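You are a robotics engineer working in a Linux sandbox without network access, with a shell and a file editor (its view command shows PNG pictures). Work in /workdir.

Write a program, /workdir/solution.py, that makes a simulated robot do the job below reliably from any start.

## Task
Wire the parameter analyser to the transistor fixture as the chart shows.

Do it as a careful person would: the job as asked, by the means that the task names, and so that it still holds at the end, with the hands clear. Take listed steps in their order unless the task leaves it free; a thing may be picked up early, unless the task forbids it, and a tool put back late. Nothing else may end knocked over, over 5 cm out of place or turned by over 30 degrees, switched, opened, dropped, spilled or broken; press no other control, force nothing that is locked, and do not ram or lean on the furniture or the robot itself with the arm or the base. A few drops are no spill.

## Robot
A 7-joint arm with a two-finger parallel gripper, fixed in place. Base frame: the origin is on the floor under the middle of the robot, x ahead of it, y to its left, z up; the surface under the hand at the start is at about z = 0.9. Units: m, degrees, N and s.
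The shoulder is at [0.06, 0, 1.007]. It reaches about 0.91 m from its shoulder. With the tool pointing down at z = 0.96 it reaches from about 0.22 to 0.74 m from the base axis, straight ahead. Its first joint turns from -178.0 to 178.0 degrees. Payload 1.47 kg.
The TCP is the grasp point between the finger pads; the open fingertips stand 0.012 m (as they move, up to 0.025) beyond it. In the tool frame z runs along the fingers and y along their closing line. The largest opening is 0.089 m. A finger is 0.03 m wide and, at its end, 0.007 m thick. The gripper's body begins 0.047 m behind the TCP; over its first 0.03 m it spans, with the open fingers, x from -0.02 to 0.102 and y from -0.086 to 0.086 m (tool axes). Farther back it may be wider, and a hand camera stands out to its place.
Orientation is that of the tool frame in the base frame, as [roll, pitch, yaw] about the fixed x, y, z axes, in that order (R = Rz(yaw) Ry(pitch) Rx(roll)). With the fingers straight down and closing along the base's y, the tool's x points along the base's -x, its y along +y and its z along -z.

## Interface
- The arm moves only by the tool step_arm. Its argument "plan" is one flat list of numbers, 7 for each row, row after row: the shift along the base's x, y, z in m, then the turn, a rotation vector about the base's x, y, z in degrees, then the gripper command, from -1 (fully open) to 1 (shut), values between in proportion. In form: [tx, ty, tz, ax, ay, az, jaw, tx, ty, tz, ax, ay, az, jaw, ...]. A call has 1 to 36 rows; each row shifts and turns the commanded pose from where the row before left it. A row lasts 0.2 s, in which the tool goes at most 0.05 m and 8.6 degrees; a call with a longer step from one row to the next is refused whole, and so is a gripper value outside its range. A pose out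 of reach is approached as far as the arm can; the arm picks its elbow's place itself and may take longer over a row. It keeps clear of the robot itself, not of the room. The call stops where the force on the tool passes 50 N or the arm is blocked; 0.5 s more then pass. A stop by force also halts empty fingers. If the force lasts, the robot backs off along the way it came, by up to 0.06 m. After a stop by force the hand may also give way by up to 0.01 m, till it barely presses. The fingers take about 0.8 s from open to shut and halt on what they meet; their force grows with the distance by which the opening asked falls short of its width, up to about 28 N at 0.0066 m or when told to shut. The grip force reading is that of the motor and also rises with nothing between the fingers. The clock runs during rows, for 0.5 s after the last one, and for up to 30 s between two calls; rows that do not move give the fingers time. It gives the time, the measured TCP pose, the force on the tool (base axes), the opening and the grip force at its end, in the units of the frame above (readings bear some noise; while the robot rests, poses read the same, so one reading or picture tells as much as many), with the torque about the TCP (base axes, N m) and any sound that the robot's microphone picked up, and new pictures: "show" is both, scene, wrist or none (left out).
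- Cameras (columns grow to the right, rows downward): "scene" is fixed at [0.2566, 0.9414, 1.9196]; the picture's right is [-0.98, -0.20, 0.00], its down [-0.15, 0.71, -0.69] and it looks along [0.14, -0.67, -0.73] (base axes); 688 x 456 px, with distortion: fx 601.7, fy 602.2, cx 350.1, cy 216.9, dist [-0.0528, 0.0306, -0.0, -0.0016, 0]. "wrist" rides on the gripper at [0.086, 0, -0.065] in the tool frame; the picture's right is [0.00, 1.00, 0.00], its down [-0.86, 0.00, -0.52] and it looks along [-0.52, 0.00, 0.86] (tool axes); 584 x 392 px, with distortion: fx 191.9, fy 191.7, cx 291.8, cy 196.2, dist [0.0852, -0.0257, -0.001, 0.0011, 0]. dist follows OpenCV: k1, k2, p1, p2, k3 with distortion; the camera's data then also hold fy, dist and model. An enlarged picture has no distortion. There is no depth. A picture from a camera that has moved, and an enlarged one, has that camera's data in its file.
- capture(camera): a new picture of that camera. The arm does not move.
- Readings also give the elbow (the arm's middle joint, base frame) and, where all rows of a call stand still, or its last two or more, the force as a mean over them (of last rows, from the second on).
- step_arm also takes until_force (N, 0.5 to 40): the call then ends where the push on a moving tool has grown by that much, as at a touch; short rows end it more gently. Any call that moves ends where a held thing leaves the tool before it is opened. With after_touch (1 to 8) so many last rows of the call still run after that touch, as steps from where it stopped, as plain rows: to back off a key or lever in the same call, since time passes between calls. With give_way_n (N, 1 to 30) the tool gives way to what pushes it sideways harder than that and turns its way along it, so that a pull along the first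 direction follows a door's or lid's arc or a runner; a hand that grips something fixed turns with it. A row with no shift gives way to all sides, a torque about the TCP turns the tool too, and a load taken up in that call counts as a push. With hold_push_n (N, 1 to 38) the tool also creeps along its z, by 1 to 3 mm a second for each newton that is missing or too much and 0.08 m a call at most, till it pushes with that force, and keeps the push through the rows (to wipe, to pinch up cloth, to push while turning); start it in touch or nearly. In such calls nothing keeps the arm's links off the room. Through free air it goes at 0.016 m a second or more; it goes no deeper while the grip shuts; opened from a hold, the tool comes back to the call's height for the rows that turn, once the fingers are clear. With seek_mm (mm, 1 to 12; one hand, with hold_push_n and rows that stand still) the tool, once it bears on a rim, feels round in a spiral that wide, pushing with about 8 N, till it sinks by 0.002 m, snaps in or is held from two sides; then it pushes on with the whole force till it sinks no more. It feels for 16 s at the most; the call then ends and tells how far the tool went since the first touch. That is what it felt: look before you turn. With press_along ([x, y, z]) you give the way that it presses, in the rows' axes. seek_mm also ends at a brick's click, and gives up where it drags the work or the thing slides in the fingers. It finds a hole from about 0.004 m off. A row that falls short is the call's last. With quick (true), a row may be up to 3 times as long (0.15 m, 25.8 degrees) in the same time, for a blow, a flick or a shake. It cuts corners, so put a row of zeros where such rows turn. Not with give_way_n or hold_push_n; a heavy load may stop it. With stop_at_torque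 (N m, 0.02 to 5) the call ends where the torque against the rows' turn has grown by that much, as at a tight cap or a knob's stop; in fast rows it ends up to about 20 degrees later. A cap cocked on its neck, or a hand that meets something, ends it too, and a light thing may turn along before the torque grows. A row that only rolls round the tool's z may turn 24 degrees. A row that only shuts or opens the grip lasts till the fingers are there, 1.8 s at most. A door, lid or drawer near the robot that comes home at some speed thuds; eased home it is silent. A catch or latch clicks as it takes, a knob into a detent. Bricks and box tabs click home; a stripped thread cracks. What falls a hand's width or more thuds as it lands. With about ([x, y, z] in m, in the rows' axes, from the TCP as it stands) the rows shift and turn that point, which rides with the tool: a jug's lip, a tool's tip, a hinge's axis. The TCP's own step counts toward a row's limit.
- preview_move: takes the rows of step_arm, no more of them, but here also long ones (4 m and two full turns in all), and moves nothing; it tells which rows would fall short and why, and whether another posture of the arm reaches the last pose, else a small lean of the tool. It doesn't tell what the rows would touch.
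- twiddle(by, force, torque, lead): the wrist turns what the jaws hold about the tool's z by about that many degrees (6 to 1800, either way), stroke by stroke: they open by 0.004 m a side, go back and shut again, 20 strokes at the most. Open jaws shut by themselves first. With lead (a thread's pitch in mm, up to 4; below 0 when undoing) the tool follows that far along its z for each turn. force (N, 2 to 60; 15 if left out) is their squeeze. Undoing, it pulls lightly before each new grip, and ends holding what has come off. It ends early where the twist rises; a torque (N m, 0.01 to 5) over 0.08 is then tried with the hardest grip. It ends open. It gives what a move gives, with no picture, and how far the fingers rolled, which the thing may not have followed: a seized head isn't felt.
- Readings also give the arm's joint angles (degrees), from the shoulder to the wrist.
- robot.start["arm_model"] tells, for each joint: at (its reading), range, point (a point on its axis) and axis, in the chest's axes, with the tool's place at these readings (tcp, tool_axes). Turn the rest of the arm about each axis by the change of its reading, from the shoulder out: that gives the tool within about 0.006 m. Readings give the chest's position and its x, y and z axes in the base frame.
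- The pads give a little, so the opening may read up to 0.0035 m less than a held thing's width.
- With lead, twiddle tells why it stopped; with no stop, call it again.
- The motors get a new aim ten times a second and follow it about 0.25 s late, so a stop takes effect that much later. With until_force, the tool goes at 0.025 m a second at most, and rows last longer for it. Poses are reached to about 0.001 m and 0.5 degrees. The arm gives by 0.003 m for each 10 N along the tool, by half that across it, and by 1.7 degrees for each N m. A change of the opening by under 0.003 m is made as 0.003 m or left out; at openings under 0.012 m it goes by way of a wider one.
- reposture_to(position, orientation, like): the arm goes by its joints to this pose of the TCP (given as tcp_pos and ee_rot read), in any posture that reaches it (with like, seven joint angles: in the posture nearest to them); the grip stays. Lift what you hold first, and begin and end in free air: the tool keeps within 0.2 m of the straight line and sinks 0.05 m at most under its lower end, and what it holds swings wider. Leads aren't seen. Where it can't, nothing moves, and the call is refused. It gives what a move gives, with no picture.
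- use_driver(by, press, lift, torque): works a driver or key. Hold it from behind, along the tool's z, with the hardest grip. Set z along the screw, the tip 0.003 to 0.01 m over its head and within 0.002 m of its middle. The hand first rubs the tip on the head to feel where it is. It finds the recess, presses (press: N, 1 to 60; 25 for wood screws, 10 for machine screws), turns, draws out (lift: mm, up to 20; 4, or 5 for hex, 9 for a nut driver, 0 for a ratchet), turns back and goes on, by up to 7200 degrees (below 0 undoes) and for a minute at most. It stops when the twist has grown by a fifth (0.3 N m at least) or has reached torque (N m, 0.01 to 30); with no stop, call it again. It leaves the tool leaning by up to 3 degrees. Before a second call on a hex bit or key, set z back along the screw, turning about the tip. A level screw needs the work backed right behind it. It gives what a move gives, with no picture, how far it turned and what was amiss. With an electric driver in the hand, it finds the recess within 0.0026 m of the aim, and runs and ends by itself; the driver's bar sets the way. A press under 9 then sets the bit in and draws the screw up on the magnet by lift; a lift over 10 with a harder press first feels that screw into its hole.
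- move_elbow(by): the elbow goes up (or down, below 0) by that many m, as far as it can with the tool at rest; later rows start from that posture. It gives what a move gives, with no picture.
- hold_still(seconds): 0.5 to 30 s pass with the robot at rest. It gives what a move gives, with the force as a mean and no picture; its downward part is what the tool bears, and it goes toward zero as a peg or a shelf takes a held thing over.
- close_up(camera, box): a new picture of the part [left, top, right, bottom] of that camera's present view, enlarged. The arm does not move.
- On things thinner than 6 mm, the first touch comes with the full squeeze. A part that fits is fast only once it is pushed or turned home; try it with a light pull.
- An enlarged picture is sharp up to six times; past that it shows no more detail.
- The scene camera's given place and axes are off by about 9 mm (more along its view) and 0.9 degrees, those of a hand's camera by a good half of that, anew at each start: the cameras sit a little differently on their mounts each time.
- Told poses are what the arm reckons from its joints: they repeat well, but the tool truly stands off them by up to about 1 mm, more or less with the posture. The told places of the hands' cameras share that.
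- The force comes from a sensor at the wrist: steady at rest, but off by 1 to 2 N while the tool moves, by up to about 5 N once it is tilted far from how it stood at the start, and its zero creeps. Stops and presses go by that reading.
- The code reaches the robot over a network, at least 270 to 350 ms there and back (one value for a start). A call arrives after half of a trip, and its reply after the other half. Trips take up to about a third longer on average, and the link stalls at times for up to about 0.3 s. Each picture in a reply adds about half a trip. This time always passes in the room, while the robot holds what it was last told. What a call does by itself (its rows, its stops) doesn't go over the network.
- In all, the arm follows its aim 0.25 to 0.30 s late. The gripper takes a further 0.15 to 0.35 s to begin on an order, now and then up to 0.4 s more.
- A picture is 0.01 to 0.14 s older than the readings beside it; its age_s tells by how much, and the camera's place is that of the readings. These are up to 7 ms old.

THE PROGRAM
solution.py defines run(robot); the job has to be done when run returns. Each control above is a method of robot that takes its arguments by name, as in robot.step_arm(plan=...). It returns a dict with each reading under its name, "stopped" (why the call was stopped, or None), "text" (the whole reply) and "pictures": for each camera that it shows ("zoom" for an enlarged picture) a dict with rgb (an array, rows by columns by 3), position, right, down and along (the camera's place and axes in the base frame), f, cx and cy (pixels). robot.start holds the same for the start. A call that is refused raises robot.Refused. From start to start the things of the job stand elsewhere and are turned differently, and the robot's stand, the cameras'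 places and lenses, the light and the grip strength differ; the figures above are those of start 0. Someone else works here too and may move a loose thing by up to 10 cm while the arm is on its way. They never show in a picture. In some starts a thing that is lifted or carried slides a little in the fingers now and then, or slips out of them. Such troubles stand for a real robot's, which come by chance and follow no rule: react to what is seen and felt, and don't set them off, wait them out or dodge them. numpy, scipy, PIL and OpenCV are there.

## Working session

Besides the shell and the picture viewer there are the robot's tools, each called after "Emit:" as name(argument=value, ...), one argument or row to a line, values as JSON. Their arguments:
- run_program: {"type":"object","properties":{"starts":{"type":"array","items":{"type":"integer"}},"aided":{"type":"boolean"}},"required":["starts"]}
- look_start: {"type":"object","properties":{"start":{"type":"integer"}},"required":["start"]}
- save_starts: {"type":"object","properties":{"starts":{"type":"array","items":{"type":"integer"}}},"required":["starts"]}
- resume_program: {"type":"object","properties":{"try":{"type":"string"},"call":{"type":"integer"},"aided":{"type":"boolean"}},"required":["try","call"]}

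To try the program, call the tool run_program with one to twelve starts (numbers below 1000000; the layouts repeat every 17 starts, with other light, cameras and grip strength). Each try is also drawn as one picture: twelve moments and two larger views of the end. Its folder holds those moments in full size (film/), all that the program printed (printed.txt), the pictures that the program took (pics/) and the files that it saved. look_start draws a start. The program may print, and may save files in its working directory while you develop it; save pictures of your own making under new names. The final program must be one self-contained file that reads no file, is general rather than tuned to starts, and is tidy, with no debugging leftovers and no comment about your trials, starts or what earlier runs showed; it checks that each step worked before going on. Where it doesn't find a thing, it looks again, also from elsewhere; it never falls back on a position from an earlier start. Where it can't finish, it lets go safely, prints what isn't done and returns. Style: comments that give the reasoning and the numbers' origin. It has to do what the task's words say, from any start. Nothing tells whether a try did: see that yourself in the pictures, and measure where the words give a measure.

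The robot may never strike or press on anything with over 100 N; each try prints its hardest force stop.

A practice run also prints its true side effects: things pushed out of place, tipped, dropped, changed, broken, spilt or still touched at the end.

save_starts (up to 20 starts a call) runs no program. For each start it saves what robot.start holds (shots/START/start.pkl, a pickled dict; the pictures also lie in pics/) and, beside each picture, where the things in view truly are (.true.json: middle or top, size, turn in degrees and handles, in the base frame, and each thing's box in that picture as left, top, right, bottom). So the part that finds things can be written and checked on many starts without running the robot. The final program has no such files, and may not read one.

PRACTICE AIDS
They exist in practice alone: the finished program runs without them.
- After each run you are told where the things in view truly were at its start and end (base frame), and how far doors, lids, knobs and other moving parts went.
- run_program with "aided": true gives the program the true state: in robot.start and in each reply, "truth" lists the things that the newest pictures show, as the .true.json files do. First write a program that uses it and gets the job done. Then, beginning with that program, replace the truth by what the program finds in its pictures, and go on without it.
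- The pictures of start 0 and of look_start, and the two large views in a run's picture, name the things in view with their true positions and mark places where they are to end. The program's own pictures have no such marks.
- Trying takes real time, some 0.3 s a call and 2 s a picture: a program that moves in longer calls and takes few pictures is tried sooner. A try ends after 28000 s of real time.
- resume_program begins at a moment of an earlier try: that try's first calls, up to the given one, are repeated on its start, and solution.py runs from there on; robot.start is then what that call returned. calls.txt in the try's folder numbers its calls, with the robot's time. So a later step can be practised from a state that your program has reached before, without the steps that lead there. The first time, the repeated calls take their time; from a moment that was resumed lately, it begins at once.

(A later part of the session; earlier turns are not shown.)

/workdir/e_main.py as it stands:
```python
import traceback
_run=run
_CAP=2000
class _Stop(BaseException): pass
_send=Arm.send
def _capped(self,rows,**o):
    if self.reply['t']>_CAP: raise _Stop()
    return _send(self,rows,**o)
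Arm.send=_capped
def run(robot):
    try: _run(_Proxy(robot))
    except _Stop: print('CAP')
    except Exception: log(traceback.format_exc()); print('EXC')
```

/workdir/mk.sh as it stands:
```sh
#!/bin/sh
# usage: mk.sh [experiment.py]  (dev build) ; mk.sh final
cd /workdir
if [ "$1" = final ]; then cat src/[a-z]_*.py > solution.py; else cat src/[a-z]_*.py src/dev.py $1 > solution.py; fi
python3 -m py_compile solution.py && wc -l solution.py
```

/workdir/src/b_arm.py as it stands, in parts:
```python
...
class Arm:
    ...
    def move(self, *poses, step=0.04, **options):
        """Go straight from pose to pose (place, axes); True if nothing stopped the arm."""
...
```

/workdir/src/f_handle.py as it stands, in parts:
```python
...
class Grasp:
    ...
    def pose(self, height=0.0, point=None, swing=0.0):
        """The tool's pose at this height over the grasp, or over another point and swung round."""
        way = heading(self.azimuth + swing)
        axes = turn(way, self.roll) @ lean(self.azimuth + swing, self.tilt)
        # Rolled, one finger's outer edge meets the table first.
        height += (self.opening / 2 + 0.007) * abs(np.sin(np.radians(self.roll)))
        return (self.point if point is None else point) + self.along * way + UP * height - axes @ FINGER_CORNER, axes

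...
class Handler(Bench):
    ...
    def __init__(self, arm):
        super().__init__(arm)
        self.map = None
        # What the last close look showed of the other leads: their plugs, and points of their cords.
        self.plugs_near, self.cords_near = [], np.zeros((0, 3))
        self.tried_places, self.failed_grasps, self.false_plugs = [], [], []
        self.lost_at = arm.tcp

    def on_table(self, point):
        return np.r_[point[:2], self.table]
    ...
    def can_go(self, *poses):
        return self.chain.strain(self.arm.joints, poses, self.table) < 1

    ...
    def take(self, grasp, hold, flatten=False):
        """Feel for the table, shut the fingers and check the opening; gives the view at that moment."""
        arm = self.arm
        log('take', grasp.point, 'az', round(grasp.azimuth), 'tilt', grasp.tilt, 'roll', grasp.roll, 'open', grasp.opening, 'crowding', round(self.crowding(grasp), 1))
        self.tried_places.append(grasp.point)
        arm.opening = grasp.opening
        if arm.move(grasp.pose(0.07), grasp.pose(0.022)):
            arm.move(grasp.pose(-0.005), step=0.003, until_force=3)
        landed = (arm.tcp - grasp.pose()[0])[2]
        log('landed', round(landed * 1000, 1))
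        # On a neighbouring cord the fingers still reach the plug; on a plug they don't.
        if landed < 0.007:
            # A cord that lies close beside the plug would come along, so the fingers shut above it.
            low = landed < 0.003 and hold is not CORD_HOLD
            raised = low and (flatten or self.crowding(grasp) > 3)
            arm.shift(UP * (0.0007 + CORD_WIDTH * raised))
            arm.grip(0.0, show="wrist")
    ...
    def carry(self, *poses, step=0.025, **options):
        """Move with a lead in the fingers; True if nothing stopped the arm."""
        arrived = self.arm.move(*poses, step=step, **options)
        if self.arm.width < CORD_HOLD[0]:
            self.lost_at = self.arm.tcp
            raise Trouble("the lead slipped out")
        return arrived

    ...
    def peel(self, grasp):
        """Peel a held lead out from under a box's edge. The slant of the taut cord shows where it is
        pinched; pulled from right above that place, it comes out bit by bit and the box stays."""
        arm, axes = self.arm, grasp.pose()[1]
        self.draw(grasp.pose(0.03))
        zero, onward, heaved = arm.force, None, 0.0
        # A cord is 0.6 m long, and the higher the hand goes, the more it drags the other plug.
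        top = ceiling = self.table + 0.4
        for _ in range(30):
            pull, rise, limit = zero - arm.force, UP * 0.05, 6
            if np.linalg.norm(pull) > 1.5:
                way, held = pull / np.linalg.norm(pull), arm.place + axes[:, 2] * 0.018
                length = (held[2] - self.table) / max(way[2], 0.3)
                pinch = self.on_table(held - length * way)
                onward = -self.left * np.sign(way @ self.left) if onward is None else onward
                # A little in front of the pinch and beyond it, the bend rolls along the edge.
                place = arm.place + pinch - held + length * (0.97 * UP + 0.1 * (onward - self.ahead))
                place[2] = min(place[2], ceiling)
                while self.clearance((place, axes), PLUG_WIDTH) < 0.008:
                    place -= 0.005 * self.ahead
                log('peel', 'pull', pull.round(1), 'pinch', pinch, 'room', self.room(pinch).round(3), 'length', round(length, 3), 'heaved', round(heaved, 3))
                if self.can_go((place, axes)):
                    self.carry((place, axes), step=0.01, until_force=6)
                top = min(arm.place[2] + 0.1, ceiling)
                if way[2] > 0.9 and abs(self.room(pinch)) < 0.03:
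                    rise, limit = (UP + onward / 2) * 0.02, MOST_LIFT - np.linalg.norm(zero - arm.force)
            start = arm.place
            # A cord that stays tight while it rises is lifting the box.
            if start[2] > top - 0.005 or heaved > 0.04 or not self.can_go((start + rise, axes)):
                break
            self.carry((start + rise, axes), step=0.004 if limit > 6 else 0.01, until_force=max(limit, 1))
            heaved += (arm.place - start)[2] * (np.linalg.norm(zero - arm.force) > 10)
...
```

```bash
cd /workdir && python3 sm.py 34
```

```text
51 : |. | bluF3@28 Mf(0.656,-0.227,11) Mf(0.656,-0.226,11) | slide@92 Mf(0.609,-0.211,8),117 Mf(0.639,-0.212,8) | bluA2@147 reloc nohold,158 reloc nohold,169 reloc cord,191 m m m | yelA4@254 reloc CAUGHT CAUGHT CAUGHT,275 reloc CAUGHT CAUGHT CAUGHT,296 reloc CAUGHT,315 s |. | whiA6@402 reloc,419 reloc,436 |... | greA3@572 Ma(0.624,0.131,0) s s s W m m m m s s s W m m m m m m m missed,867 Ma(0.621,0.129,1) reloc,888 m m m m m m m missed,989 reloc,1006 reloc cord,1028 nohold,1045 reloc,1062 nohold | greF1@1079 

52 : | oraF0@33 reloc,50 reloc,67 |..... | blaA5@281 s |.. | greF1@402 reloc,419 |.... INSPECT 

53 : | yelA4@33 reloc,50 reloc,92 s s | yelF5@186 nohold,222 reloc nohold,275 reloc cord nohold,316 reloc nohold,352 reloc,394 | whiA6@455 reloc,472 | whiF4@504 reloc,521 |.. | blaA5@627 s s | blaF6@695 s |.. | redF2@816 s s |. | bluF3@915 

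54 : | yelA4@33 reloc,50 reloc,67 | yelF5@100 s | oraF0@153 reloc,170 | oraA1@206 s s |.......... INSPECT 

55 : | yelA4@33 reloc CAUGHT CAUGHT CAUGHT,54 reloc cord CAUGHT,78 s s s W m m m m s s s W m m m m m m m missed,371 Ma(0.672,0.230,-0) reloc,396 m m m m m m m missed,498 reloc,519 reloc cord,545 m m m m m m m missed |. | whiA6@687 reloc,704 reloc,721 s s s W s s SLIP,820 | whiF4@856 Ma(0.671,0.230,-1) there is no room to pinch the ,916 Ma(0.671,0.230,-1) there is no room to pinch the ,972 cord CAUGHT CAUGHT,1034 

56 : | whiA6@33 reloc,50 |... | greF1@186 m |. | blaA5@265 m |. | oraA1@347 s |... | redF2@499 s s | redA0@563 s INSPECT 

57 : | yelA4@35 reloc,52 s s |. | whiA6@154 s s s W s s W s CAUGHT stuck,271 THUD@272 Ma(0.349,0.602,44) reloc,292 | whiF4@330 m | oraF0@382 s s s W s s SLIP,481 Mf(0.584,0.343,46) | oraA1@519 Ma(0.350,0.602,44) the orange lead was not found,555 the orange lead was not found,591 the orange lead was not found,627 Ma(0.349,0.602,44) the orange lead was not found,667 the orange lead was not found,699 the orange lead was not found,735 the orange lead was not found,771 the orange lead was not found |..... | redA0@978 

58 : | yelA4@33 reloc,50 |. | whiA6@117 s s |. | greA3@219 m | greF1@265 s | oraF0@316 s s s W m m m m m m m missed,490 Mf(0.667,-0.117,3) reloc,511 s | oraA1@563 m m m m m m m missed,657 reloc,674 |... | blaF6@812 s |. | bluA2@894 s s s W s s SLIP,994 Ma(0.673,0.231,0) reloc,1015 nohold,1032 reloc,1049 

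59 : | yelA4@33 reloc,50 reloc,67 |.. | whiF4@168 s s |. | greF1@276 s s |........ INSPECT 

61 : |. | bluF3@28 Mf(0.674,-0.208,11) | slide@102 Mf(0.600,-0.195,7),132 Mf(0.631,-0.196,8) | bluA2@160 s s | yelA4@226 reloc CAUGHT CAUGHT CAUGHT,247 reloc,264 reloc CAUGHT CAUGHT,283 reloc CAUGHT CAUGHT,302 reloc cord CAUGHT CAUGHT CAUGHT,328 CAUGHT the lead is caught,347 reloc CAUGHT CAUGHT CAUGHT,368 nohold |.. | whiF4@454 s s |.. | greF1@589 m m |... | redA0@748 reloc,765 reloc,782 reloc,799 reloc,816 reloc,833 reloc,850 reloc,867 reloc |. INSPECT | redA0@937 Mf(0.631,-0.196,8) m m m m m m m 

62 : |. | bluF3@28 Mf(0.697,-0.154,5) Mf(0.697,-0.154,5) | slide@98 Mf(0.650,-0.146,-2) Mf(0.650,-0.146,-2),128 Mf(0.679,-0.145,-2) |. | yelF5@188 reloc,205 reloc nohold,223 reloc there is no room to pinch the ,241 reloc there is no room to pinch the ,259 | yelA4@299 reloc nohold,313 reloc there is no room to pinch the ,331 reloc there is no room to pinch the ,349 reloc there is no room to pinch the ,367 reloc there is no room to pinch the ,381 reloc there is no room to pinch the ,399 reloc there is no room to pinch the ,417 reloc there is no room to pinch the  | whiA6@435 s s s W s s SLIP,535 Ma(0.674,0.179,-1) | whiF4@572 Ma(0.674,0.179,-1) cord CAUGHT,617 m m m m m m m missed,714 reloc,731 reloc,748 s s |. | oraA1@847 s s s W s s SLIP,947 cord,1011 nohold,1028 reloc,1045 

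65 : |. | bluF3@28 Mf(0.736,-0.174,15) Mf(0.736,-0.174,15) | slide@118 Mf(0.756,-0.159,14) Mf(0.757,-0.159,14),156 Mf(0.649,-0.143,3) Mf(0.649,-0.143,3),196 Mf(0.681,-0.144,3) | bluA2@224 s s s W s s s W s s s stuck,410 reloc,427 nohold,444 reloc,461 reloc cord,483 reloc cord,505 reloc,522 reloc | yelA4@539 reloc CAUGHT CAUGHT CAUGHT,560 reloc CAUGHT CAUGHT CAUGHT,581 CAUGHT the lead is caught,608 reloc CAUGHT CAUGHT CAUGHT,629 nohold,647 reloc CAUGHT CAUGHT CAUGHT,672 CAUGHT the lead is caught,695 reloc CAUGHT SLIP | yelF5@720 reloc CAUGHT CAUGHT CAUGHT,745 reloc CAUGHT CAUGHT CAUGHT,770 Ma(0.675,0.182,-1) reloc CAUGHT THUD@789 SLIP,791 |... | oraA1@934 
```

```bash
cd /workdir && python3 - <<'E'
p='src/f_handle.py'; s=open(p).read()
s=s.replace("""        self.lost_at = arm.tcp

    def on_table""","""        # Where a lead last slipped out, and what the force sensor read just before the last grasp.
        self.lost_at, self.idle_force = arm.tcp, arm.force

    def on_table""")
s=s.replace("""        if arm.move(grasp.pose(0.07), grasp.pose(0.022)):
            arm.move(""","""        if arm.move(grasp.pose(0.07), grasp.pose(0.022)):
            self.idle_force = arm.force
            arm.move(""")
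s=s.replace("zero, onward, heaved = arm.force, None, 0.0","zero, onward, heaved = self.idle_force, None, 0.0")
s=s.replace("""                if self.can_go((place, axes)):
                    self.carry((place, axes), step=0.01, until_force=6)
""","""                steps = [(arm.place + share * (place - arm.place), axes) for share in (1, 0.5, 0.25)]
                self.carry(next(filter(self.can_go, steps), (arm.place, axes)), step=0.01, until_force=6)
""")
open(p,'w').write(s)
E
./mk.sh e_main.py; cat src/e_plugs.py
```

```text
1906 solution.py
# ---------------------------------------------------------------- finding plugs

# A plug along its pin, from its middle: the relief's end, the body's two ends, the pin's tip.
RELIEF_END, BODY_REAR, BODY_FRONT, PIN_TIP = -0.026, -0.0155, 0.0135, 0.028
PLUG_WIDTH, CORD_WIDTH = 0.013, 0.0036
# Hues (degrees) of the insulation, with the grey table as white, and how far each may stray.
HUES = {"red": (2, 13), "orange": (25, 13), "yellow": (52, 16), "green": (137, 35), "blue": (212, 25)}
COLOURS = (*HUES, "black", "white")


class Plug:
    """A plug that lies flat: its middle, the azimuth of its pin, and how well it matched."""

    def __init__(self, colour, centre, azimuth, score):
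        self.colour, self.centre, self.azimuth, self.score = colour, centre, azimuth, score

    def point(self, along):
        return self.centre + along * heading(self.azimuth)

    def top(self):
        """Points of its upper side, for keeping the fingers off it."""
        across = heading(self.azimuth + 90) * PLUG_WIDTH / 2
        body = [self.point(along) + side * across for along in np.linspace(BODY_REAR, BODY_FRONT, 7) for side in (-1, 0, 1)]
        ends = [self.point(along) for along in (RELIEF_END, -0.021, 0.02, PIN_TIP)]
        return np.vstack([np.array(body) + UP * PLUG_WIDTH / 2, np.array(ends) + UP * 0.003])


def hue_and_chroma(tone):
    """These two stay as they are under a white highlight."""
    x = tone[..., 0] - (tone[..., 1] + tone[..., 2]) / 2
    y = (tone[..., 1] - tone[..., 2]) * np.sqrt(3) / 2
    return np.degrees(np.arctan2(y, x)), np.hypot(x, y)


def ramp(values, zero_at, one_at):
    return np.clip((values - zero_at) / (one_at - zero_at), 0, 1)


class Patch:
    """A level patch as seen from above, pieced from views; tone is the colour over the table's."""

    def __init__(self, views, grid, hidden):
        self.grid = grid
        self.cell = float(np.linalg.norm(grid[0, 1] - grid[0, 0]))
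        self.azimuth = azimuth_of(grid[0, 0] - grid[1, 0])
        self.tone = np.ones(grid.shape, np.float32)
        self.seen = np.zeros(grid.shape[:2], bool)
        for view in views:
            colours, seen = view.sample(grid)
            seen &= ~hidden(view, grid)
            if seen.sum() > 100:
                # Each picture has its own exposure. The table is most of its lighter half.
                light = colours[seen & (colours.sum(-1) >= np.median(colours[seen].sum(-1)))]
                self.tone[seen] = colours[seen] / np.percentile(light, 30, axis=0)
                self.seen |= seen
        # The table's own shading and glare: a median over 5 cm, more than any plug covers.
        coarse = cv2.resize(self.tone, None, fx=self.cell / 0.004, fy=self.cell / 0.004, interpolation=cv2.INTER_AREA)
        coarse = cv2.medianBlur(np.uint8(np.clip(coarse * 150, 0, 255)), 13)
        self.ground = cv2.resize(np.float32(coarse) / 150, grid.shape[1::-1], interpolation=cv2.INTER_LINEAR)

    def on_bench(self, margin):
        """The cells that keep this far from the floor, which is warmer in colour than the table,
        and from large dark things. Patches under 6 cm across are leads."""
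        light = self.ground.mean(-1)
        other = (self.ground[..., 0] - self.ground[..., 2] > 0.07 * light) | (light < 0.6)
        other = ndimage.minimum_filter(other, 2 * int(0.03 / self.cell) + 1)
        return ~ndimage.maximum_filter(other, 2 * int((0.03 + margin) / self.cell) + 1)

    def cells(self, points):
        """The rows and the columns of these points."""
        return np.array([(self.grid[0, 0] - points) @ heading(self.azimuth + way) / self.cell for way in (0, 90)])

    def at(self, values, points):
        """The values of a map over this patch at these points."""
        return ndimage.map_coordinates(np.float32(values), self.cells(points).reshape(2, -1), order=1,
                                       mode="nearest").reshape(np.shape(points)[:-1])

    def paint(self, colour):
        """How much each cell has this colour: 1 on a lead, 0 on the table."""
        tone = cv2.GaussianBlur(self.tone, (0, 0), max(0.0005 / self.cell, 0.5))
        hue, chroma = hue_and_chroma(tone)
        saturation = chroma / tone.max(-1).clip(0.45)
        grey = ramp(saturation, 0.3, 0.18)
        if colour in HUES:
            middle, spread = HUES[colour]
            amount = ramp(np.abs(wrap(hue - middle)), spread, 0.6 * spread) * ramp(saturation, 0.15, 0.38)
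        elif colour == "black":
            # Black gives 0.3 of the table's light and a shadow 0.6; from afar, blur lightens a cord.
            dark = 0.55 if self.cell > 0.001 else 0.38
            amount = grey * ramp(tone.mean(-1) / self.ground.mean(-1).clip(0.6), dark + 0.23, dark)
        else:
            # White is only a seventh lighter than the table and a little warmer; the shadow
            # round it counts against the surroundings and so helps.
            step = tone - self.ground
            amount = grey * np.clip((step.mean(-1) + step[..., 0] - step[..., 2] - 0.04) / 0.18, -0.1, 1)
        return np.float32(amount * self.seen)

    def anything(self):
        """How much each cell is covered by a lead of whatever colour."""
        return np.max([self.paint(colour) for colour in COLOURS], axis=0)

    def foreign(self, colour):
        """The points that are covered by leads of other colours."""
        own = ndimage.maximum_filter(self.paint(colour) > 0.2, 2 * int(0.001 / self.cell) + 1)
        return self.grid[(self.anything() > 0.7) & ~own]

    def shows_pin(self, plug):
        """Whether a thin line stands out ahead of a plug; shadows and glare have none."""
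        profile = self.at(self.tone.mean(-1), level_grid(plug.point(0.021), plug.azimuth, 0.005, 0.007, 0.0005)).mean(0)
        return np.abs(2 * profile[8:-8] - profile[5:-11] - profile[11:-5]).max() > 0.1


def plug_filter(cell, angle, blur):
    """Weights that sum to about 1 on a plug's paint; angle is the pin's, from the patch's top."""
    reach = int(0.044 / cell)
    down, right = cell * np.mgrid[-reach:reach + 1, -reach:reach + 1]
    c, s = np.cos(np.radians(angle)), np.sin(np.radians(angle))
    along, aside = -down * c - right * s, np.abs(down * s - right * c)
    half = PLUG_WIDTH / 2

    def zone(rear, front, inner, outer):
        inside = np.minimum(np.minimum(along - rear, front - along), np.minimum(aside - inner, outer - aside))
        weights = np.clip(inside / cell + 0.5, 0, 1)
        return weights / weights.sum()

    body = zone(BODY_REAR, BODY_FRONT, -1, half) * 0.75
    # The relief and the cord share the body's colour and the pin doesn't: that tells the ends apart.
    cord = zone(RELIEF_END - 0.012, BODY_REAR, -1, 0.0025) * 0.25
    flanks = zone(BODY_REAR, BODY_FRONT, half + blur, half + blur + 0.004) * 0.7
    nose = zone(BODY_FRONT + blur, BODY_FRONT + blur + 0.008, -1, half) * 0.25
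    shoulders = zone(BODY_REAR - blur - 0.008, BODY_REAR - blur, 0.0045, half + 0.003) * 0.2
    return np.float32(body + cord - flanks - nose - shoulders)


def find_plugs(patch, colour, blur, least=0.42):
    """The plugs of this colour in a patch, best first. blur is the doubt about their outline."""
    paint = patch.paint(colour)
    best, angles = np.full(paint.shape, -1.0), np.zeros(paint.shape)
    for angle in range(0, 360, 10):
        score = cv2.filter2D(paint, -1, plug_filter(patch.cell, angle, blur), borderType=cv2.BORDER_CONSTANT)
        angles[score > best] = angle
        best = np.maximum(best, score)
    # A real plug lies on the light table, unlike a key of the keyboard.
    best *= ramp(patch.ground.mean(-1), 0.5, 0.65)
    # It also has a cord, unlike a stripe of floor tape. Gaps where other cords cross are bridged.
    pieces, _ = ndimage.label(ndimage.maximum_filter(paint > 0.3, 2 * int(0.003 / patch.cell) + 1), np.ones((3, 3)))
    tops = np.argwhere((best == ndimage.maximum_filter(best, int(0.025 / patch.cell))) & (best > least))
    plugs = []
    margin, slack = int(0.044 / patch.cell), int(np.ceil(0.003 / patch.cell))
    padded = np.pad(paint, margin + slack)
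    for row, column in tops:
        window = padded[row:row + 2 * (margin + slack) + 1, column:column + 2 * (margin + slack) + 1]
        fits = [(peak(cv2.matchTemplate(window, plug_filter(patch.cell, angle, blur), cv2.TM_CCORR)), angle)
                for angle in angles[row, column] + np.arange(-9, 9.1, 1.5)]
        (down, right, _), angle = max(fits, key=lambda fit: fit[0][2])
        centre = grid_point(patch.grid, row + down - slack, column + right - slack)
        extent = np.linalg.norm(patch.grid[pieces == pieces[row, column]] - centre, axis=1).max()
        score = best[row, column] * (1.0 if extent > 0.05 else 0.8)
        plugs.append(Plug(colour, centre, wrap(patch.azimuth + angle), float(score)))
    return sorted(plugs, key=lambda plug: -plug.score)


def find_cord(patch, colour):
    """Points on the middle line of this colour's cord where it runs fairly straight, and its azimuths."""
    paint = patch.paint(colour)
    half_width = cv2.distanceTransform(np.uint8(paint > 0.45), cv2.DIST_L2, 5) * patch.cell
    smooth = cv2.GaussianBlur(paint, (0, 0), 0.001 / patch.cell)
    # Squared, the gradients on a cord's two flanks agree; their mean gives its direction.
    square = (cv2.Sobel(smooth, -1, 1, 0) + 1j * cv2.Sobel(smooth, -1, 0, 1)) ** 2
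    mean = ndimage.gaussian_filter(square, 0.006 / patch.cell)
    straight = np.abs(mean) > 0.8 * ndimage.gaussian_filter(np.abs(square), 0.006 / patch.cell)
    widest = ndimage.maximum_filter(half_width, 2 * int(0.003 / patch.cell) + 1)
    middle = straight & (half_width > 0.001) & (half_width > widest - 0.5 * patch.cell) & (widest < 0.0032)
    # Short pieces are glints or grain.
    pieces, count = ndimage.label(ndimage.maximum_filter(middle, 2 * int(0.003 / patch.cell) + 1), np.ones((3, 3)))
    spans = [0.0] + [np.hypot(a.stop - a.start, b.stop - b.start) * patch.cell for a, b in ndimage.find_objects(pieces)]
    middle &= np.array(spans)[pieces] > 0.03
    return patch.grid[middle], patch.azimuth - np.degrees(np.angle(mean[middle])) / 2


def trace_cord(patch, colour, ends):
    """The row in which a cord passes each column of a patch, and nan beyond its two ends.
    It is the path between the ends that gathers the most paint, so it bridges crossings."""
    paint = patch.paint(colour)
    (row, first), (last_row, last) = sorted(np.rint(patch.cells(np.array(ends)).T).astype(int), key=lambda cell: cell[1])
    total, steps = -np.abs(np.arange(len(paint)) - row), []
    for column in range(first + 1, last + 1):
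        options = np.array([np.roll(total, step) - 0.05 * step * step for step in range(-2, 3)])
        steps.append(options.argmax(0) - 2)
        total = options.max(0) + paint[:, column]
    rows = np.full(paint.shape[1], np.nan)
    rows[last] = last_row
    for column in range(last, first, -1):
        rows[column - 1] = (rows[column] - steps.pop()[int(rows[column])]) % len(paint)
    return rows


def cords_on_top(patch, ends):
    """For each colour, the colours that lie across it: a crossing has the upper cord's colour."""
    rows = {colour: trace_cord(patch, colour, pair) for colour, pair in ends.items() if len(pair) == 2}

    def tone(colours, where):
        return np.median([patch.tone[np.int32(rows[colour][where]), where] for colour in colours], axis=(0, 1))

    on_top = {colour: [] for colour in ends}
    for pair in combinations(rows, 2):
        gap = rows[pair[0]] - rows[pair[1]]
        if (gap < -1).any() and (gap > 1).any() and (np.abs(gap) <= 1).any():
            crossing = tone(pair, np.abs(gap) <= 1)
            upper, lower = sorted(pair, key=lambda colour: np.linalg.norm(tone([colour], rows[colour] >= 0) - crossing))
            on_top[lower].append(upper)
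    return on_top
```

Emit:
run_program(
  starts=[68,70,72,74,75,77,78,79,80,82,83,84],
)

```text
start 68: the program ran to its end; ended at 2006 s after 969 calls; force stops 0; side effects: none; picture: runs/038_start68/film.png
truly, at the start (base frame, m): red lead middle [0.335, -0.083, 0.902]; red plug middle [0.328, 0.249, 0.906], turned 1.0 degrees; red plug middle [0.341, -0.415, 0.906], turned -179.0 degrees; orange lead middle [0.477, -0.117, 0.902]; orange plug middle [0.453, 0.214, 0.906], turned 4.0 degrees; orange plug middle [0.498, -0.449, 0.906], turned -176.0 degrees; blue lead middle [0.288, -0.068, 0.902]; blue plug middle [0.29, 0.264, 0.906], turned -1.0 degrees; blue plug middle [0.283, -0.4, 0.906], turned 179.0 degrees; green lead middle [0.396, 0.072, 0.903]; green plug middle [0.355, 0.392, 0.906], turned -11.0 degrees; green plug middle [0.422, -0.252, 0.906], turned -174.0 degrees; yellow lead middle [0.56, 0.053, 0.903]; yellow plug middle [0.582, 0.384, 0.906], turned -3.0 degrees; yellow plug middle [0.546, -0.277, 0.906], turned -178.0 degrees; black lead middle [0.384, -0.002, 0.902]
truly, at the end (base frame, m): red lead middle [0.335, -0.083, 0.902]; red plug middle [0.325, 0.249, 0.906], turned 6.0 degrees; red plug middle [0.341, -0.415, 0.906], turned -179.0 degrees; orange lead middle [0.473, -0.113, 0.902]; orange plug middle [0.42, 0.214, 0.906], turned 15.0 degrees; orange plug middle [0.498, -0.444, 0.906], turned -177.0 degrees; blue lead middle [0.586, -0.051, 0.971]; blue plug middle [0.592, 0.147, 0.983], turned 81.0 degrees; blue plug middle [0.639, -0.213, 0.969], turned 122.0 degrees; green lead middle [0.552, -0.024, 0.957]; green plug middle [0.6, 0.109, 0.984], turned 80.0 degrees; green plug middle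 [0.641, -0.137, 0.969], turned 110.0 degrees; yellow lead middle [0.528, 0.003, 0.949]; yellow plug middle [0.371, 0.1, 0.909], turned -58.0 degrees; yellow plug middle [0.608, 0.072, 0.984], turned 119.0 degrees; black lead middle [0.574, -0.132, 0.962]
CAP

start 70: the program ran to its end; ended at 1480 s after 720 calls; force stops 0; side effects: none; picture: runs/038_start70/film.png
truly, at the start (base frame, m): red lead middle [0.384, 0.093, 0.902]; red plug middle [0.388, 0.425, 0.906], turned -1.0 degrees; red plug middle [0.381, -0.239, 0.906], turned 179.0 degrees; orange lead middle [0.502, 0.058, 0.902]; orange plug middle [0.496, 0.39, 0.906], turned 1.0 degrees; orange plug middle [0.506, -0.274, 0.906], turned -179.0 degrees; blue lead middle [0.338, -0.003, 0.902]; blue plug middle [0.336, 0.329, 0.906], turned 0.0 degrees; blue plug middle [0.337, -0.335, 0.906], turned -180.0 degrees; green lead middle [0.428, 0.169, 0.903]; green plug middle [0.39, 0.499, 0.906], turned 7.0 degrees; green plug middle [0.487, -0.157, 0.907], turned -163.0 degrees; yellow lead middle [0.595, 0.023, 0.903]; yellow plug middle [0.581, 0.354, 0.906], turned 3.0 degrees; yellow plug middle [0.602, -0.309, 0.906], turned -179.0 degrees; black lead middle [0.448, 0.053, 0.902]
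truly, at the end (base frame, m): red lead middle [0.61, 0.145, 0.974]; red plug middle [0.675, 0.344, 0.983], turned 70.0 degrees; red plug middle [0.67, -0.062, 0.968], turned 111.0 degrees; orange lead middle [0.623, 0.182, 0.967]; orange plug middle [0.675, 0.306, 0.983], turned 61.0 degrees; orange plug middle [0.673, 0.014, 0.968], turned 110.0 degrees; blue lead middle [0.596, 0.09, 0.971]; blue plug middle [0.675, 0.268, 0.983], turned 70.0 degrees; blue plug middle [0.668, -0.1, 0.968], turned 108.0 degrees; green lead middle [0.592, 0.09, 0.96]; green plug middle [0.675, 0.23, 0.984], turned 64.0 degrees; green plug middle [0.671, -0.024, 0.968], turned 113.0 degrees; yellow lead middle [0.638, 0.002, 0.964]; yellow plug middle [0.675, 0.192, 0.983], turned 68.0 degrees; yellow plug middle [0.664, -0.176, 0.969], turned 113.0 degrees; black lead middle [0.604, -0.03, 0.975]
All seven leads are wired as the chart shows.

start 72: the program ran to its end; ended at 1594 s after 825 calls; force stops 0; side effects: none; picture: runs/038_start72/film.png
truly, at the start (base frame, m): red lead middle [0.411, 0.132, 0.902]; red plug middle [0.429, 0.464, 0.906], turned -1.0 degrees; red plug middle [0.391, -0.199, 0.906], turned 178.0 degrees; orange lead middle [0.546, 0.149, 0.903]; orange plug middle [0.573, 0.478, 0.906], turned -6.0 degrees; orange plug middle [0.503, -0.178, 0.906], turned 173.0 degrees; blue lead middle [0.344, 0.029, 0.902]; blue plug middle [0.322, 0.357, 0.906], turned 5.0 degrees; blue plug middle [0.372, -0.294, 0.906], turned 170.0 degrees; green lead middle [0.528, -0.016, 0.902]; green plug middle [0.522, 0.315, 0.906], turned 1.0 degrees; green plug middle [0.534, -0.348, 0.906], turned -179.0 degrees; yellow lead middle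 [0.598, 0.155, 0.902]; yellow plug middle [0.632, 0.485, 0.906], turned -5.0 degrees; yellow plug middle [0.57, -0.175, 0.906], turned 174.0 degrees; black lead middle [0.374, 0.042, 0.903]
truly, at the end (base frame, m): red lead middle [0.608, 0.142, 0.972]; red plug middle [0.638, 0.328, 0.983], turned 75.0 degrees; red plug middle [0.67, -0.08, 0.969], turned 114.0 degrees; orange lead middle [0.623, 0.129, 0.968]; orange plug middle [0.644, 0.291, 0.983], turned 78.0 degrees; orange plug middle [0.668, -0.004, 0.968], turned 103.0 degrees; blue lead middle [0.608, 0.08, 0.978]; blue plug middle [0.65, 0.253, 0.983], turned 79.0 degrees; blue plug middle [0.671, -0.118, 0.968], turned 111.0 degrees; green lead middle [0.584, 0.068, 0.959]; green plug middle [0.656, 0.215, 0.983], turned 163.0 degrees; green plug middle [0.669, -0.042, 0.969], turned 117.0 degrees; yellow lead middle [0.616, 0.034, 0.959]; yellow plug middle [0.662, 0.178, 0.983], turned -177.0 degrees; yellow plug middle [0.673, -0.194, 0.968], turned -55.0 degrees; black lead middle [0.617, -0.051, 0.97]
All seven leads are wired as the chart shows.

start 74: the program ran to its end; ended at 1216 s after 623 calls; force stops 0; side effects: none; picture: runs/038_start74/film.png
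truly, at the start (base frame, m): red lead middle [0.23, 0.327, 0.902]; red plug middle [-0.004, 0.563, 0.906], turned 45.0 degrees; red plug middle [0.463, 0.092, 0.906], turned -135.0 degrees; orange lead middle [0.393, 0.333, 0.902]; orange plug middle [0.158, 0.568, 0.906], turned 52.0 degrees; orange plug middle [0.625, 0.096, 0.906], turned -134.0 degrees; blue lead middle [0.236, 0.242, 0.902]; blue plug middle [0.01, 0.485, 0.906], turned 43.0 degrees; blue plug middle [0.46, -0.003, 0.906], turned -137.0 degrees; green lead middle [0.313, 0.37, 0.903]; green plug middle [0.08, 0.606, 0.907], turned 47.0 degrees; green plug middle [0.539, 0.127, 0.906], turned -137.0 degrees; yellow lead middle [0.4, 0.417, 0.902]; yellow plug middle [0.168, 0.655, 0.906], turned 44.0 degrees; yellow plug middle [0.634, 0.181, 0.906], turned -136.0 degrees; black lead middle [0.244, 0.414, 0.902]
truly, at the end (base frame, m): red lead middle [0.374, 0.507, 0.977]; red plug middle [0.269, 0.685, 0.983], turned 114.0 degrees; red plug middle [0.56, 0.375, 0.968], turned 154.0 degrees; orange lead middle [0.368, 0.503, 0.951]; orange plug middle [0.296, 0.658, 0.983], turned 109.0 degrees; orange plug middle [0.507, 0.429, 0.968], turned 156.0 degrees; blue lead middle [0.402, 0.463, 0.969]; blue plug middle [0.323, 0.631, 0.983], turned 114.0 degrees; blue plug middle [0.586, 0.348, 0.969], turned 155.0 degrees; green lead middle [0.395, 0.484, 0.962]; green plug middle [0.35, 0.605, 0.983], turned 112.0 degrees; green plug middle [0.533, 0.402, 0.968], turned 156.0 degrees; yellow lead middle [0.491, 0.413, 0.963]; yellow plug middle [0.377, 0.578, 0.983], turned 114.0 degrees; yellow plug middle [0.64, 0.294, 0.969], turned 160.0 degrees; black lead middle [0.495, 0.375,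 0.967]
All seven leads are wired as the chart shows.

start 75: the program ran to its end; ended at 1208 s after 641 calls; force stops 0; side effects: none; picture: runs/038_start75/film.png
truly, at the start (base frame, m): red lead middle [0.401, -0.018, 0.902]; red plug middle [0.408, 0.314, 0.906], turned -1.0 degrees; red plug middle [0.395, -0.35, 0.906], turned 179.0 degrees; orange lead middle [0.477, -0.001, 0.905]; orange plug middle [0.494, 0.32, 0.906], turned -22.0 degrees; orange plug middle [0.462, -0.327, 0.906], turned -178.0 degrees; blue lead middle [0.354, 0.055, 0.903]; blue plug middle [0.365, 0.386, 0.908], turned 4.0 degrees; blue plug middle [0.341, -0.276, 0.906], turned 179.0 degrees; green lead middle [0.496, 0.104, 0.903]; green plug middle [0.512, 0.433, 0.906], turned 1.0 degrees; green plug middle [0.488, -0.226, 0.906], turned -178.0 degrees; yellow lead middle [0.58, 0.066, 0.902]; yellow plug middle [0.576, 0.398, 0.906], turned 1.0 degrees; yellow plug middle [0.587, -0.266, 0.906], turned -179.0 degrees; black lead middle [0.355, 0.129, 0.903]
truly, at the end (base frame, m): red lead middle [0.613, 0.134, 0.973]; red plug middle [0.675, 0.344, 0.983], turned 67.0 degrees; red plug middle [0.671, -0.08, 0.968], turned 113.0 degrees; orange lead middle [0.605, 0.146, 0.962]; orange plug middle [0.675, 0.306, 0.983], turned 160.0 degrees; orange plug middle [0.67, -0.004, 0.968], turned 114.0 degrees; blue lead middle [0.621, 0.092, 0.982]; blue plug middle [0.675, 0.268, 0.984], turned 70.0 degrees; blue plug middle [0.672, -0.118, 0.969], turned 111.0 degrees; green lead middle [0.597, 0.083, 0.956]; green plug middle [0.675, 0.23, 0.983], turned 64.0 degrees; green plug middle [0.671, -0.042, 0.969], turned 115.0 degrees; yellow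 lead middle [0.647, -0.006, 0.963]; yellow plug middle [0.675, 0.192, 0.983], turned 65.0 degrees; yellow plug middle [0.673, -0.194, 0.968], turned 117.0 degrees; black lead middle [0.615, -0.036, 0.974]
All seven leads are wired as the chart shows.

start 77: the program ran to its end; ended at 2000 s after 950 calls; force stops 0; side effects: iv red lead b is still touched; iv white lead is still touched; picture: runs/038_start77/film.png
truly, at the start (base frame, m): red lead middle [0.404, -0.11, 0.903]; red plug middle [0.39, 0.217, 0.906], turned -7.0 degrees; red plug middle [0.415, -0.438, 0.906], turned -169.0 degrees; orange lead middle [0.469, 0.076, 0.902]; orange plug middle [0.468, 0.408, 0.906], turned 0.0 degrees; orange plug middle [0.468, -0.256, 0.906], turned 180.0 degrees; blue lead middle [0.285, -0.101, 0.902]; blue plug middle [0.282, 0.231, 0.906], turned 0.0 degrees; blue plug middle [0.286, -0.433, 0.906], turned -180.0 degrees; green lead middle [0.383, -0.004, 0.904]; green plug middle [0.334, 0.324, 0.906], turned 9.0 degrees; green plug middle [0.429, -0.333, 0.906], turned -175.0 degrees; yellow lead middle [0.538, 0.015, 0.902]; yellow plug middle [0.541, 0.347, 0.906], turned 0.0 degrees; yellow plug middle [0.538, -0.317, 0.906], turned 180.0 degrees; black lead middle [0.397, 0.022, 0.902]
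truly, at the end (base frame, m): red lead middle [0.504, -0.004, 0.949]; red plug middle [0.392, 0.24, 0.906], turned -8.0 degrees; red plug middle [0.624, -0.172, 0.988], turned 110.0 degrees; orange lead middle [0.547, 0.071, 0.956]; orange plug middle [0.503, 0.254, 0.909], turned -159.0 degrees; orange plug middle [0.625, -0.096, 0.968], turned 27.0 degrees; blue lead middle [0.285, -0.101, 0.902]; blue plug middle [0.282, 0.231, 0.906], turned 0.0 degrees; blue plug middle [0.286, -0.433, 0.906], turned -180.0 degrees; green lead middle [0.556, 0.028, 0.954]; green plug middle [0.625, 0.13, 0.983], turned 158.0 degrees; green plug middle [0.625, -0.134, 0.968], turned 109.0 degrees; yellow lead middle [0.699, -0.064, 0.977]; yellow plug middle [0.625, 0.092, 0.983], turned 19.0 degrees; yellow plug middle [0.625, -0.286, 0.969], turned -161.0 degrees; black lead middle [0.399, 0.02, 0.902]
CAP

start 78: the program ran to its end; ended at 2001 s after 935 calls; force stops 0; side effects: iv yellow lead a is still touched; picture: runs/038_start78/film.png
truly, at the start (base frame, m): red lead middle [0.317, 0.044, 0.903]; red plug middle [0.28, 0.374, 0.906], turned 6.0 degrees; red plug middle [0.351, -0.286, 0.906], turned -176.0 degrees; orange lead middle [0.435, -0.097, 0.902]; orange plug middle [0.441, 0.234, 0.906], turned -1.0 degrees; orange plug middle [0.425, -0.429, 0.906], turned 179.0 degrees; blue lead middle [0.331, -0.005, 0.902]; blue plug middle [0.342, 0.315, 0.906], turned 4.0 degrees; blue plug middle [0.307, -0.322, 0.906], turned -172.0 degrees; green lead middle [0.408, 0.008, 0.903]; green plug middle [0.406, 0.339, 0.906], turned 2.0 degrees; green plug middle [0.373, -0.322, 0.907], turned 168.0 degrees; yellow lead middle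 [0.597, -0.082, 0.902]; yellow plug middle [0.541, 0.245, 0.906], turned 10.0 degrees; yellow plug middle [0.656, -0.409, 0.907], turned -170.0 degrees; black lead middle [0.384, -0.097, 0.902]
truly, at the end (base frame, m): red lead middle [0.572, 0.066, 0.959]; red plug middle [0.625, 0.243, 0.983], turned 61.0 degrees; red plug middle [0.628, -0.158, 0.968], turned 114.0 degrees; orange lead middle [0.434, -0.097, 0.902]; orange plug middle [0.441, 0.235, 0.906], turned -4.0 degrees; orange plug middle [0.425, -0.429, 0.906], turned 179.0 degrees; blue lead middle [0.581, 0.02, 0.965]; blue plug middle [0.626, 0.167, 0.983], turned 63.0 degrees; blue plug middle [0.627, -0.195, 0.968], turned 120.0 degrees; green lead middle [0.408, 0.008, 0.903]; green plug middle [0.406, 0.339, 0.906], turned 2.0 degrees; green plug middle [0.373, -0.322, 0.907], turned 168.0 degrees; yellow lead middle [0.628, -0.096, 0.998]; yellow plug middle [0.637, -0.274, 0.986], turned -162.0 degrees; yellow plug middle [0.628, 0.091, 0.983], turned 111.0 degrees; black lead middle [0.382, -0.096, 0.902]
CAP

start 79: the program ran to its end; ended at 1853 s after 996 calls; force stops 0; side effects: none; picture: runs/038_start79/film.png
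truly, at the start (base frame, m): red lead middle [0.374, 0.103, 0.902]; red plug middle [0.386, 0.435, 0.906], turned -2.0 degrees; red plug middle [0.363, -0.229, 0.906], turned 178.0 degrees; orange lead middle [0.499, -0.031, 0.902]; orange plug middle [0.494, 0.298, 0.906], turned -7.0 degrees; orange plug middle [0.503, -0.363, 0.906], turned -179.0 degrees; blue lead middle [0.332, 0.026, 0.902]; blue plug middle [0.329, 0.358, 0.906], turned 0.0 degrees; blue plug middle [0.332, -0.306, 0.906], turned -180.0 degrees; green lead middle [0.489, 0.059, 0.904]; green plug middle [0.477, 0.387, 0.906], turned 0.0 degrees; green plug middle [0.477, -0.269, 0.906], turned 180.0 degrees; yellow lead middle [0.631, -0.056, 0.902]; yellow plug middle [0.597, 0.274, 0.906], turned 6.0 degrees; yellow plug middle [0.668, -0.386, 0.906], turned -174.0 degrees; black lead middle [0.481, 0.111, 0.904]
truly, at the end (base frame, m): red lead middle [0.62, 0.087, 0.982]; red plug middle [0.675, 0.294, 0.984], turned 70.0 degrees; red plug middle [0.677, -0.104, 0.969], turned 114.0 degrees; orange lead middle [0.6, 0.135, 0.962]; orange plug middle [0.675, 0.256, 0.984], turned 67.0 degrees; orange plug middle [0.672, -0.028, 0.968], turned 116.0 degrees; blue lead middle [0.627, 0.019, 0.964]; blue plug middle [0.675, 0.218, 0.983], turned 66.0 degrees; blue plug middle [0.679, -0.142, 0.969], turned 131.0 degrees; green lead middle [0.601, 0.056, 0.956]; green plug middle [0.675, 0.18, 0.983], turned 63.0 degrees; green plug middle [0.674, -0.066, 0.969], turned 114.0 degrees; yellow lead middle [0.633, -0.004, 0.964]; yellow plug middle [0.675, 0.142, 0.983], turned 160.0 degrees; yellow plug middle [0.684, -0.217, 0.968], turned 117.0 degrees; black lead middle [0.626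, -0.079, 0.969]
All seven leads are wired as the chart shows.

start 80: the program ran to its end; ended at 1312 s after 674 calls; force stops 0; side effects: none; picture: runs/038_start80/film.png
truly, at the start (base frame, m): red lead middle [0.286, 0.089, 0.902]; red plug middle [0.302, 0.42, 0.906], turned 0.0 degrees; red plug middle [0.273, -0.242, 0.906], turned 178.0 degrees; orange lead middle [0.446, 0.013, 0.903]; orange plug middle [0.456, 0.338, 0.906], turned 11.0 degrees; orange plug middle [0.447, -0.313, 0.906], turned 177.0 degrees; blue lead middle [0.28, 0.07, 0.903]; blue plug middle [0.27, 0.398, 0.906], turned -11.0 degrees; blue plug middle [0.303, -0.26, 0.906], turned -177.0 degrees; green lead middle [0.379, 0.112, 0.902]; green plug middle [0.349, 0.44, 0.906], turned 12.0 degrees; green plug middle [0.397, -0.219, 0.906], turned -176.0 degrees; yellow lead middle [0.512, 0.101, 0.902]; yellow plug middle [0.505, 0.433, 0.906], turned 1.0 degrees; yellow plug middle [0.521, -0.231, 0.906], turned -179.0 degrees; black lead middle [0.369, -0.064, 0.902]
truly, at the end (base frame, m): red lead middle [0.563, 0.113, 0.974]; red plug middle [0.625, 0.294, 0.984], turned 70.0 degrees; red plug middle [0.615, -0.098, 0.968], turned 110.0 degrees; orange lead middle [0.551, 0.155, 0.958]; orange plug middle [0.625, 0.256, 0.984], turned 65.0 degrees; orange plug middle [0.614, -0.022, 0.968], turned 121.0 degrees; blue lead middle [0.547, 0.03, 0.956]; blue plug middle [0.625, 0.218, 0.984], turned 67.0 degrees; blue plug middle [0.615, -0.136, 0.968], turned 110.0 degrees; green lead middle [0.539, 0.046, 0.955]; green plug middle [0.625, 0.18, 0.984], turned 63.0 degrees; green plug middle [0.615, -0.06, 0.969], turned 114.0 degrees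; yellow lead middle [0.583, -0.039, 0.964]; yellow plug middle [0.625, 0.142, 0.983], turned 62.0 degrees; yellow plug middle [0.616, -0.212, 0.968], turned 112.0 degrees; black lead middle [0.561, -0.078, 0.967]
All seven leads are wired as the chart shows.

start 82: the program ran to its end; ended at 2000 s after 1033 calls; force stops 0; side effects: iv green lead is still touched; iv yellow lead is still touched; picture: runs/038_start82/film.png
truly, at the start (base frame, m): red lead middle [0.38, 0.038, 0.902]; red plug middle [0.385, 0.371, 0.906], turned -1.0 degrees; red plug middle [0.376, -0.293, 0.906], turned 179.0 degrees; orange lead middle [0.501, -0.05, 0.902]; orange plug middle [0.517, 0.281, 0.906], turned -4.0 degrees; orange plug middle [0.483, -0.382, 0.906], turned 177.0 degrees; blue lead middle [0.347, -0.003, 0.902]; blue plug middle [0.346, 0.329, 0.906], turned 0.0 degrees; blue plug middle [0.344, -0.335, 0.906], turned 180.0 degrees; green lead middle [0.487, 0.116, 0.902]; green plug middle [0.521, 0.446, 0.906], turned -4.0 degrees; green plug middle [0.453, -0.214, 0.906], turned 174.0 degrees; yellow lead middle [0.65, -0.013, 0.902]; yellow plug middle [0.596, 0.314, 0.906], turned 10.0 degrees; yellow plug middle [0.706, -0.341, 0.908], turned -171.0 degrees; black lead middle [0.464, 0.043, 0.902]
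truly, at the end (base frame, m): red lead middle [0.384, 0.037, 0.902]; red plug middle [0.386, 0.368, 0.906], turned 8.0 degrees; red plug middle [0.376, -0.294, 0.906], turned 180.0 degrees; orange lead middle [0.637, 0.085, 0.961]; orange plug middle [0.675, 0.256, 0.983], turned 68.0 degrees; orange plug middle [0.67, -0.029, 0.969], turned 116.0 degrees; blue lead middle [0.623, 0.01, 0.956]; blue plug middle [0.675, 0.218, 0.984], turned 61.0 degrees; blue plug middle [0.682, -0.143, 0.969], turned 129.0 degrees; green lead middle [0.606, 0.033, 0.959]; green plug middle [0.675, 0.18, 0.983], turned 69.0 degrees; green plug middle [0.674, -0.067, 0.969], turned 116.0 degrees; yellow lead middle [0.636, -0.025, 0.951]; yellow plug middle [0.675, 0.142, 0.983], turned -26.0 degrees; yellow plug middle [0.69, -0.218, 0.968], turned 121.0 degrees; black lead middle [0.56, -0.044, 0.935]
CAP

start 83: the program ran to its end; ended at 1650 s after 901 calls; force stops 0; side effects: none; picture: runs/038_start83/film.png
truly, at the start (base frame, m): red lead middle [0.379, -0.091, 0.902]; red plug middle [0.384, 0.241, 0.906], turned -1.0 degrees; red plug middle [0.374, -0.423, 0.906], turned 179.0 degrees; orange lead middle [0.501, -0.15, 0.902]; orange plug middle [0.517, 0.181, 0.906], turned -4.0 degrees; orange plug middle [0.472, -0.48, 0.906], turned 174.0 degrees; blue lead middle [0.442, -0.002, 0.902]; blue plug middle [0.415, 0.328, 0.906], turned 8.0 degrees; blue plug middle [0.399, -0.325, 0.907], turned 157.0 degrees; green lead middle [0.497, -0.072, 0.903]; green plug middle [0.491, 0.26, 0.906], turned 0.0 degrees; green plug middle [0.5, -0.402, 0.906], turned 168.0 degrees; yellow lead middle [0.587, -0.105, 0.902]; yellow plug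 middle [0.593, 0.227, 0.906], turned -1.0 degrees; yellow plug middle [0.584, -0.437, 0.906], turned 179.0 degrees; black lead middle [0.412, -0.123, 0.902]
truly, at the end (base frame, m): red lead middle [0.612, 0.007, 0.969]; red plug middle [0.675, 0.194, 0.983], turned 70.0 degrees; red plug middle [0.664, -0.209, 0.968], turned 109.0 degrees; orange lead middle [0.618, -0.02, 0.959]; orange plug middle [0.675, 0.156, 0.983], turned -22.0 degrees; orange plug middle [0.666, -0.133, 0.969], turned 107.0 degrees; blue lead middle [0.606, -0.068, 0.962]; blue plug middle [0.675, 0.118, 0.983], turned 67.0 degrees; blue plug middle [0.663, -0.247, 0.969], turned 110.0 degrees; green lead middle [0.592, -0.045, 0.952]; green plug middle [0.675, 0.08, 0.984], turned 64.0 degrees; green plug middle [0.665, -0.171, 0.968], turned 112.0 degrees; yellow lead middle [0.637, -0.142, 0.965]; yellow plug middle [0.675, 0.042, 0.984], turned 69.0 degrees; yellow plug middle [0.661, -0.323, 0.968], turned 116.0 degrees; black lead middle [0.604, -0.183, 0.974]
All seven leads are wired as the chart shows.

start 84: the program ran to its end; ended at 1410 s after 713 calls; force stops 0; side effects: none; picture: runs/038_start84/film.png
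truly, at the start (base frame, m): red lead middle [0.388, 0.074, 0.902]; red plug middle [0.389, 0.406, 0.906], turned 0.0 degrees; red plug middle [0.388, -0.258, 0.906], turned 180.0 degrees; orange lead middle [0.535, 0.1, 0.902]; orange plug middle [0.582, 0.429, 0.906], turned -8.0 degrees; orange plug middle [0.486, -0.228, 0.906], turned 173.0 degrees; blue lead middle [0.358, -0.051, 0.902]; blue plug middle [0.337, 0.28, 0.906], turned 3.0 degrees; blue plug middle [0.377, -0.383, 0.906], turned -177.0 degrees; green lead middle [0.489, 0.02, 0.902]; green plug middle [0.505, 0.352, 0.906], turned -3.0 degrees; green plug middle [0.475, -0.312, 0.906], turned 179.0 degrees; yellow lead middle [0.584, -0.002, 0.902]; yellow plug middle [0.585, 0.329, 0.906], turned -1.0 degrees; yellow plug middle [0.585, -0.333, 0.906], turned -180.0 degrees; black lead middle [0.439, 0.023, 0.902]
truly, at the end (base frame, m): red lead middle [0.614, 0.1, 0.974]; red plug middle [0.675, 0.294, 0.984], turned 70.0 degrees; red plug middle [0.678, -0.108, 0.968], turned 115.0 degrees; orange lead middle [0.605, 0.137, 0.963]; orange plug middle [0.675, 0.256, 0.983], turned 67.0 degrees; orange plug middle [0.673, -0.033, 0.969], turned 120.0 degrees; blue lead middle [0.625, 0.004, 0.964]; blue plug middle [0.675, 0.218, 0.983], turned 64.0 degrees; blue plug middle [0.681, -0.146, 0.969], turned 126.0 degrees; green lead middle [0.602, 0.076, 0.964]; green plug middle [0.675, 0.18, 0.984], turned 67.0 degrees; green plug middle [0.676, -0.07, 0.968], turned 118.0 degrees; yellow lead middle [0.635, -0.044, 0.967]; yellow plug middle [0.675, 0.142, 0.983], turned 69.0 degrees; yellow plug middle [0.687, -0.222, 0.969], turned 116.0 degrees; black lead middle [0.619, -0.083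, 0.969]
All seven leads are wired as the chart shows.
```

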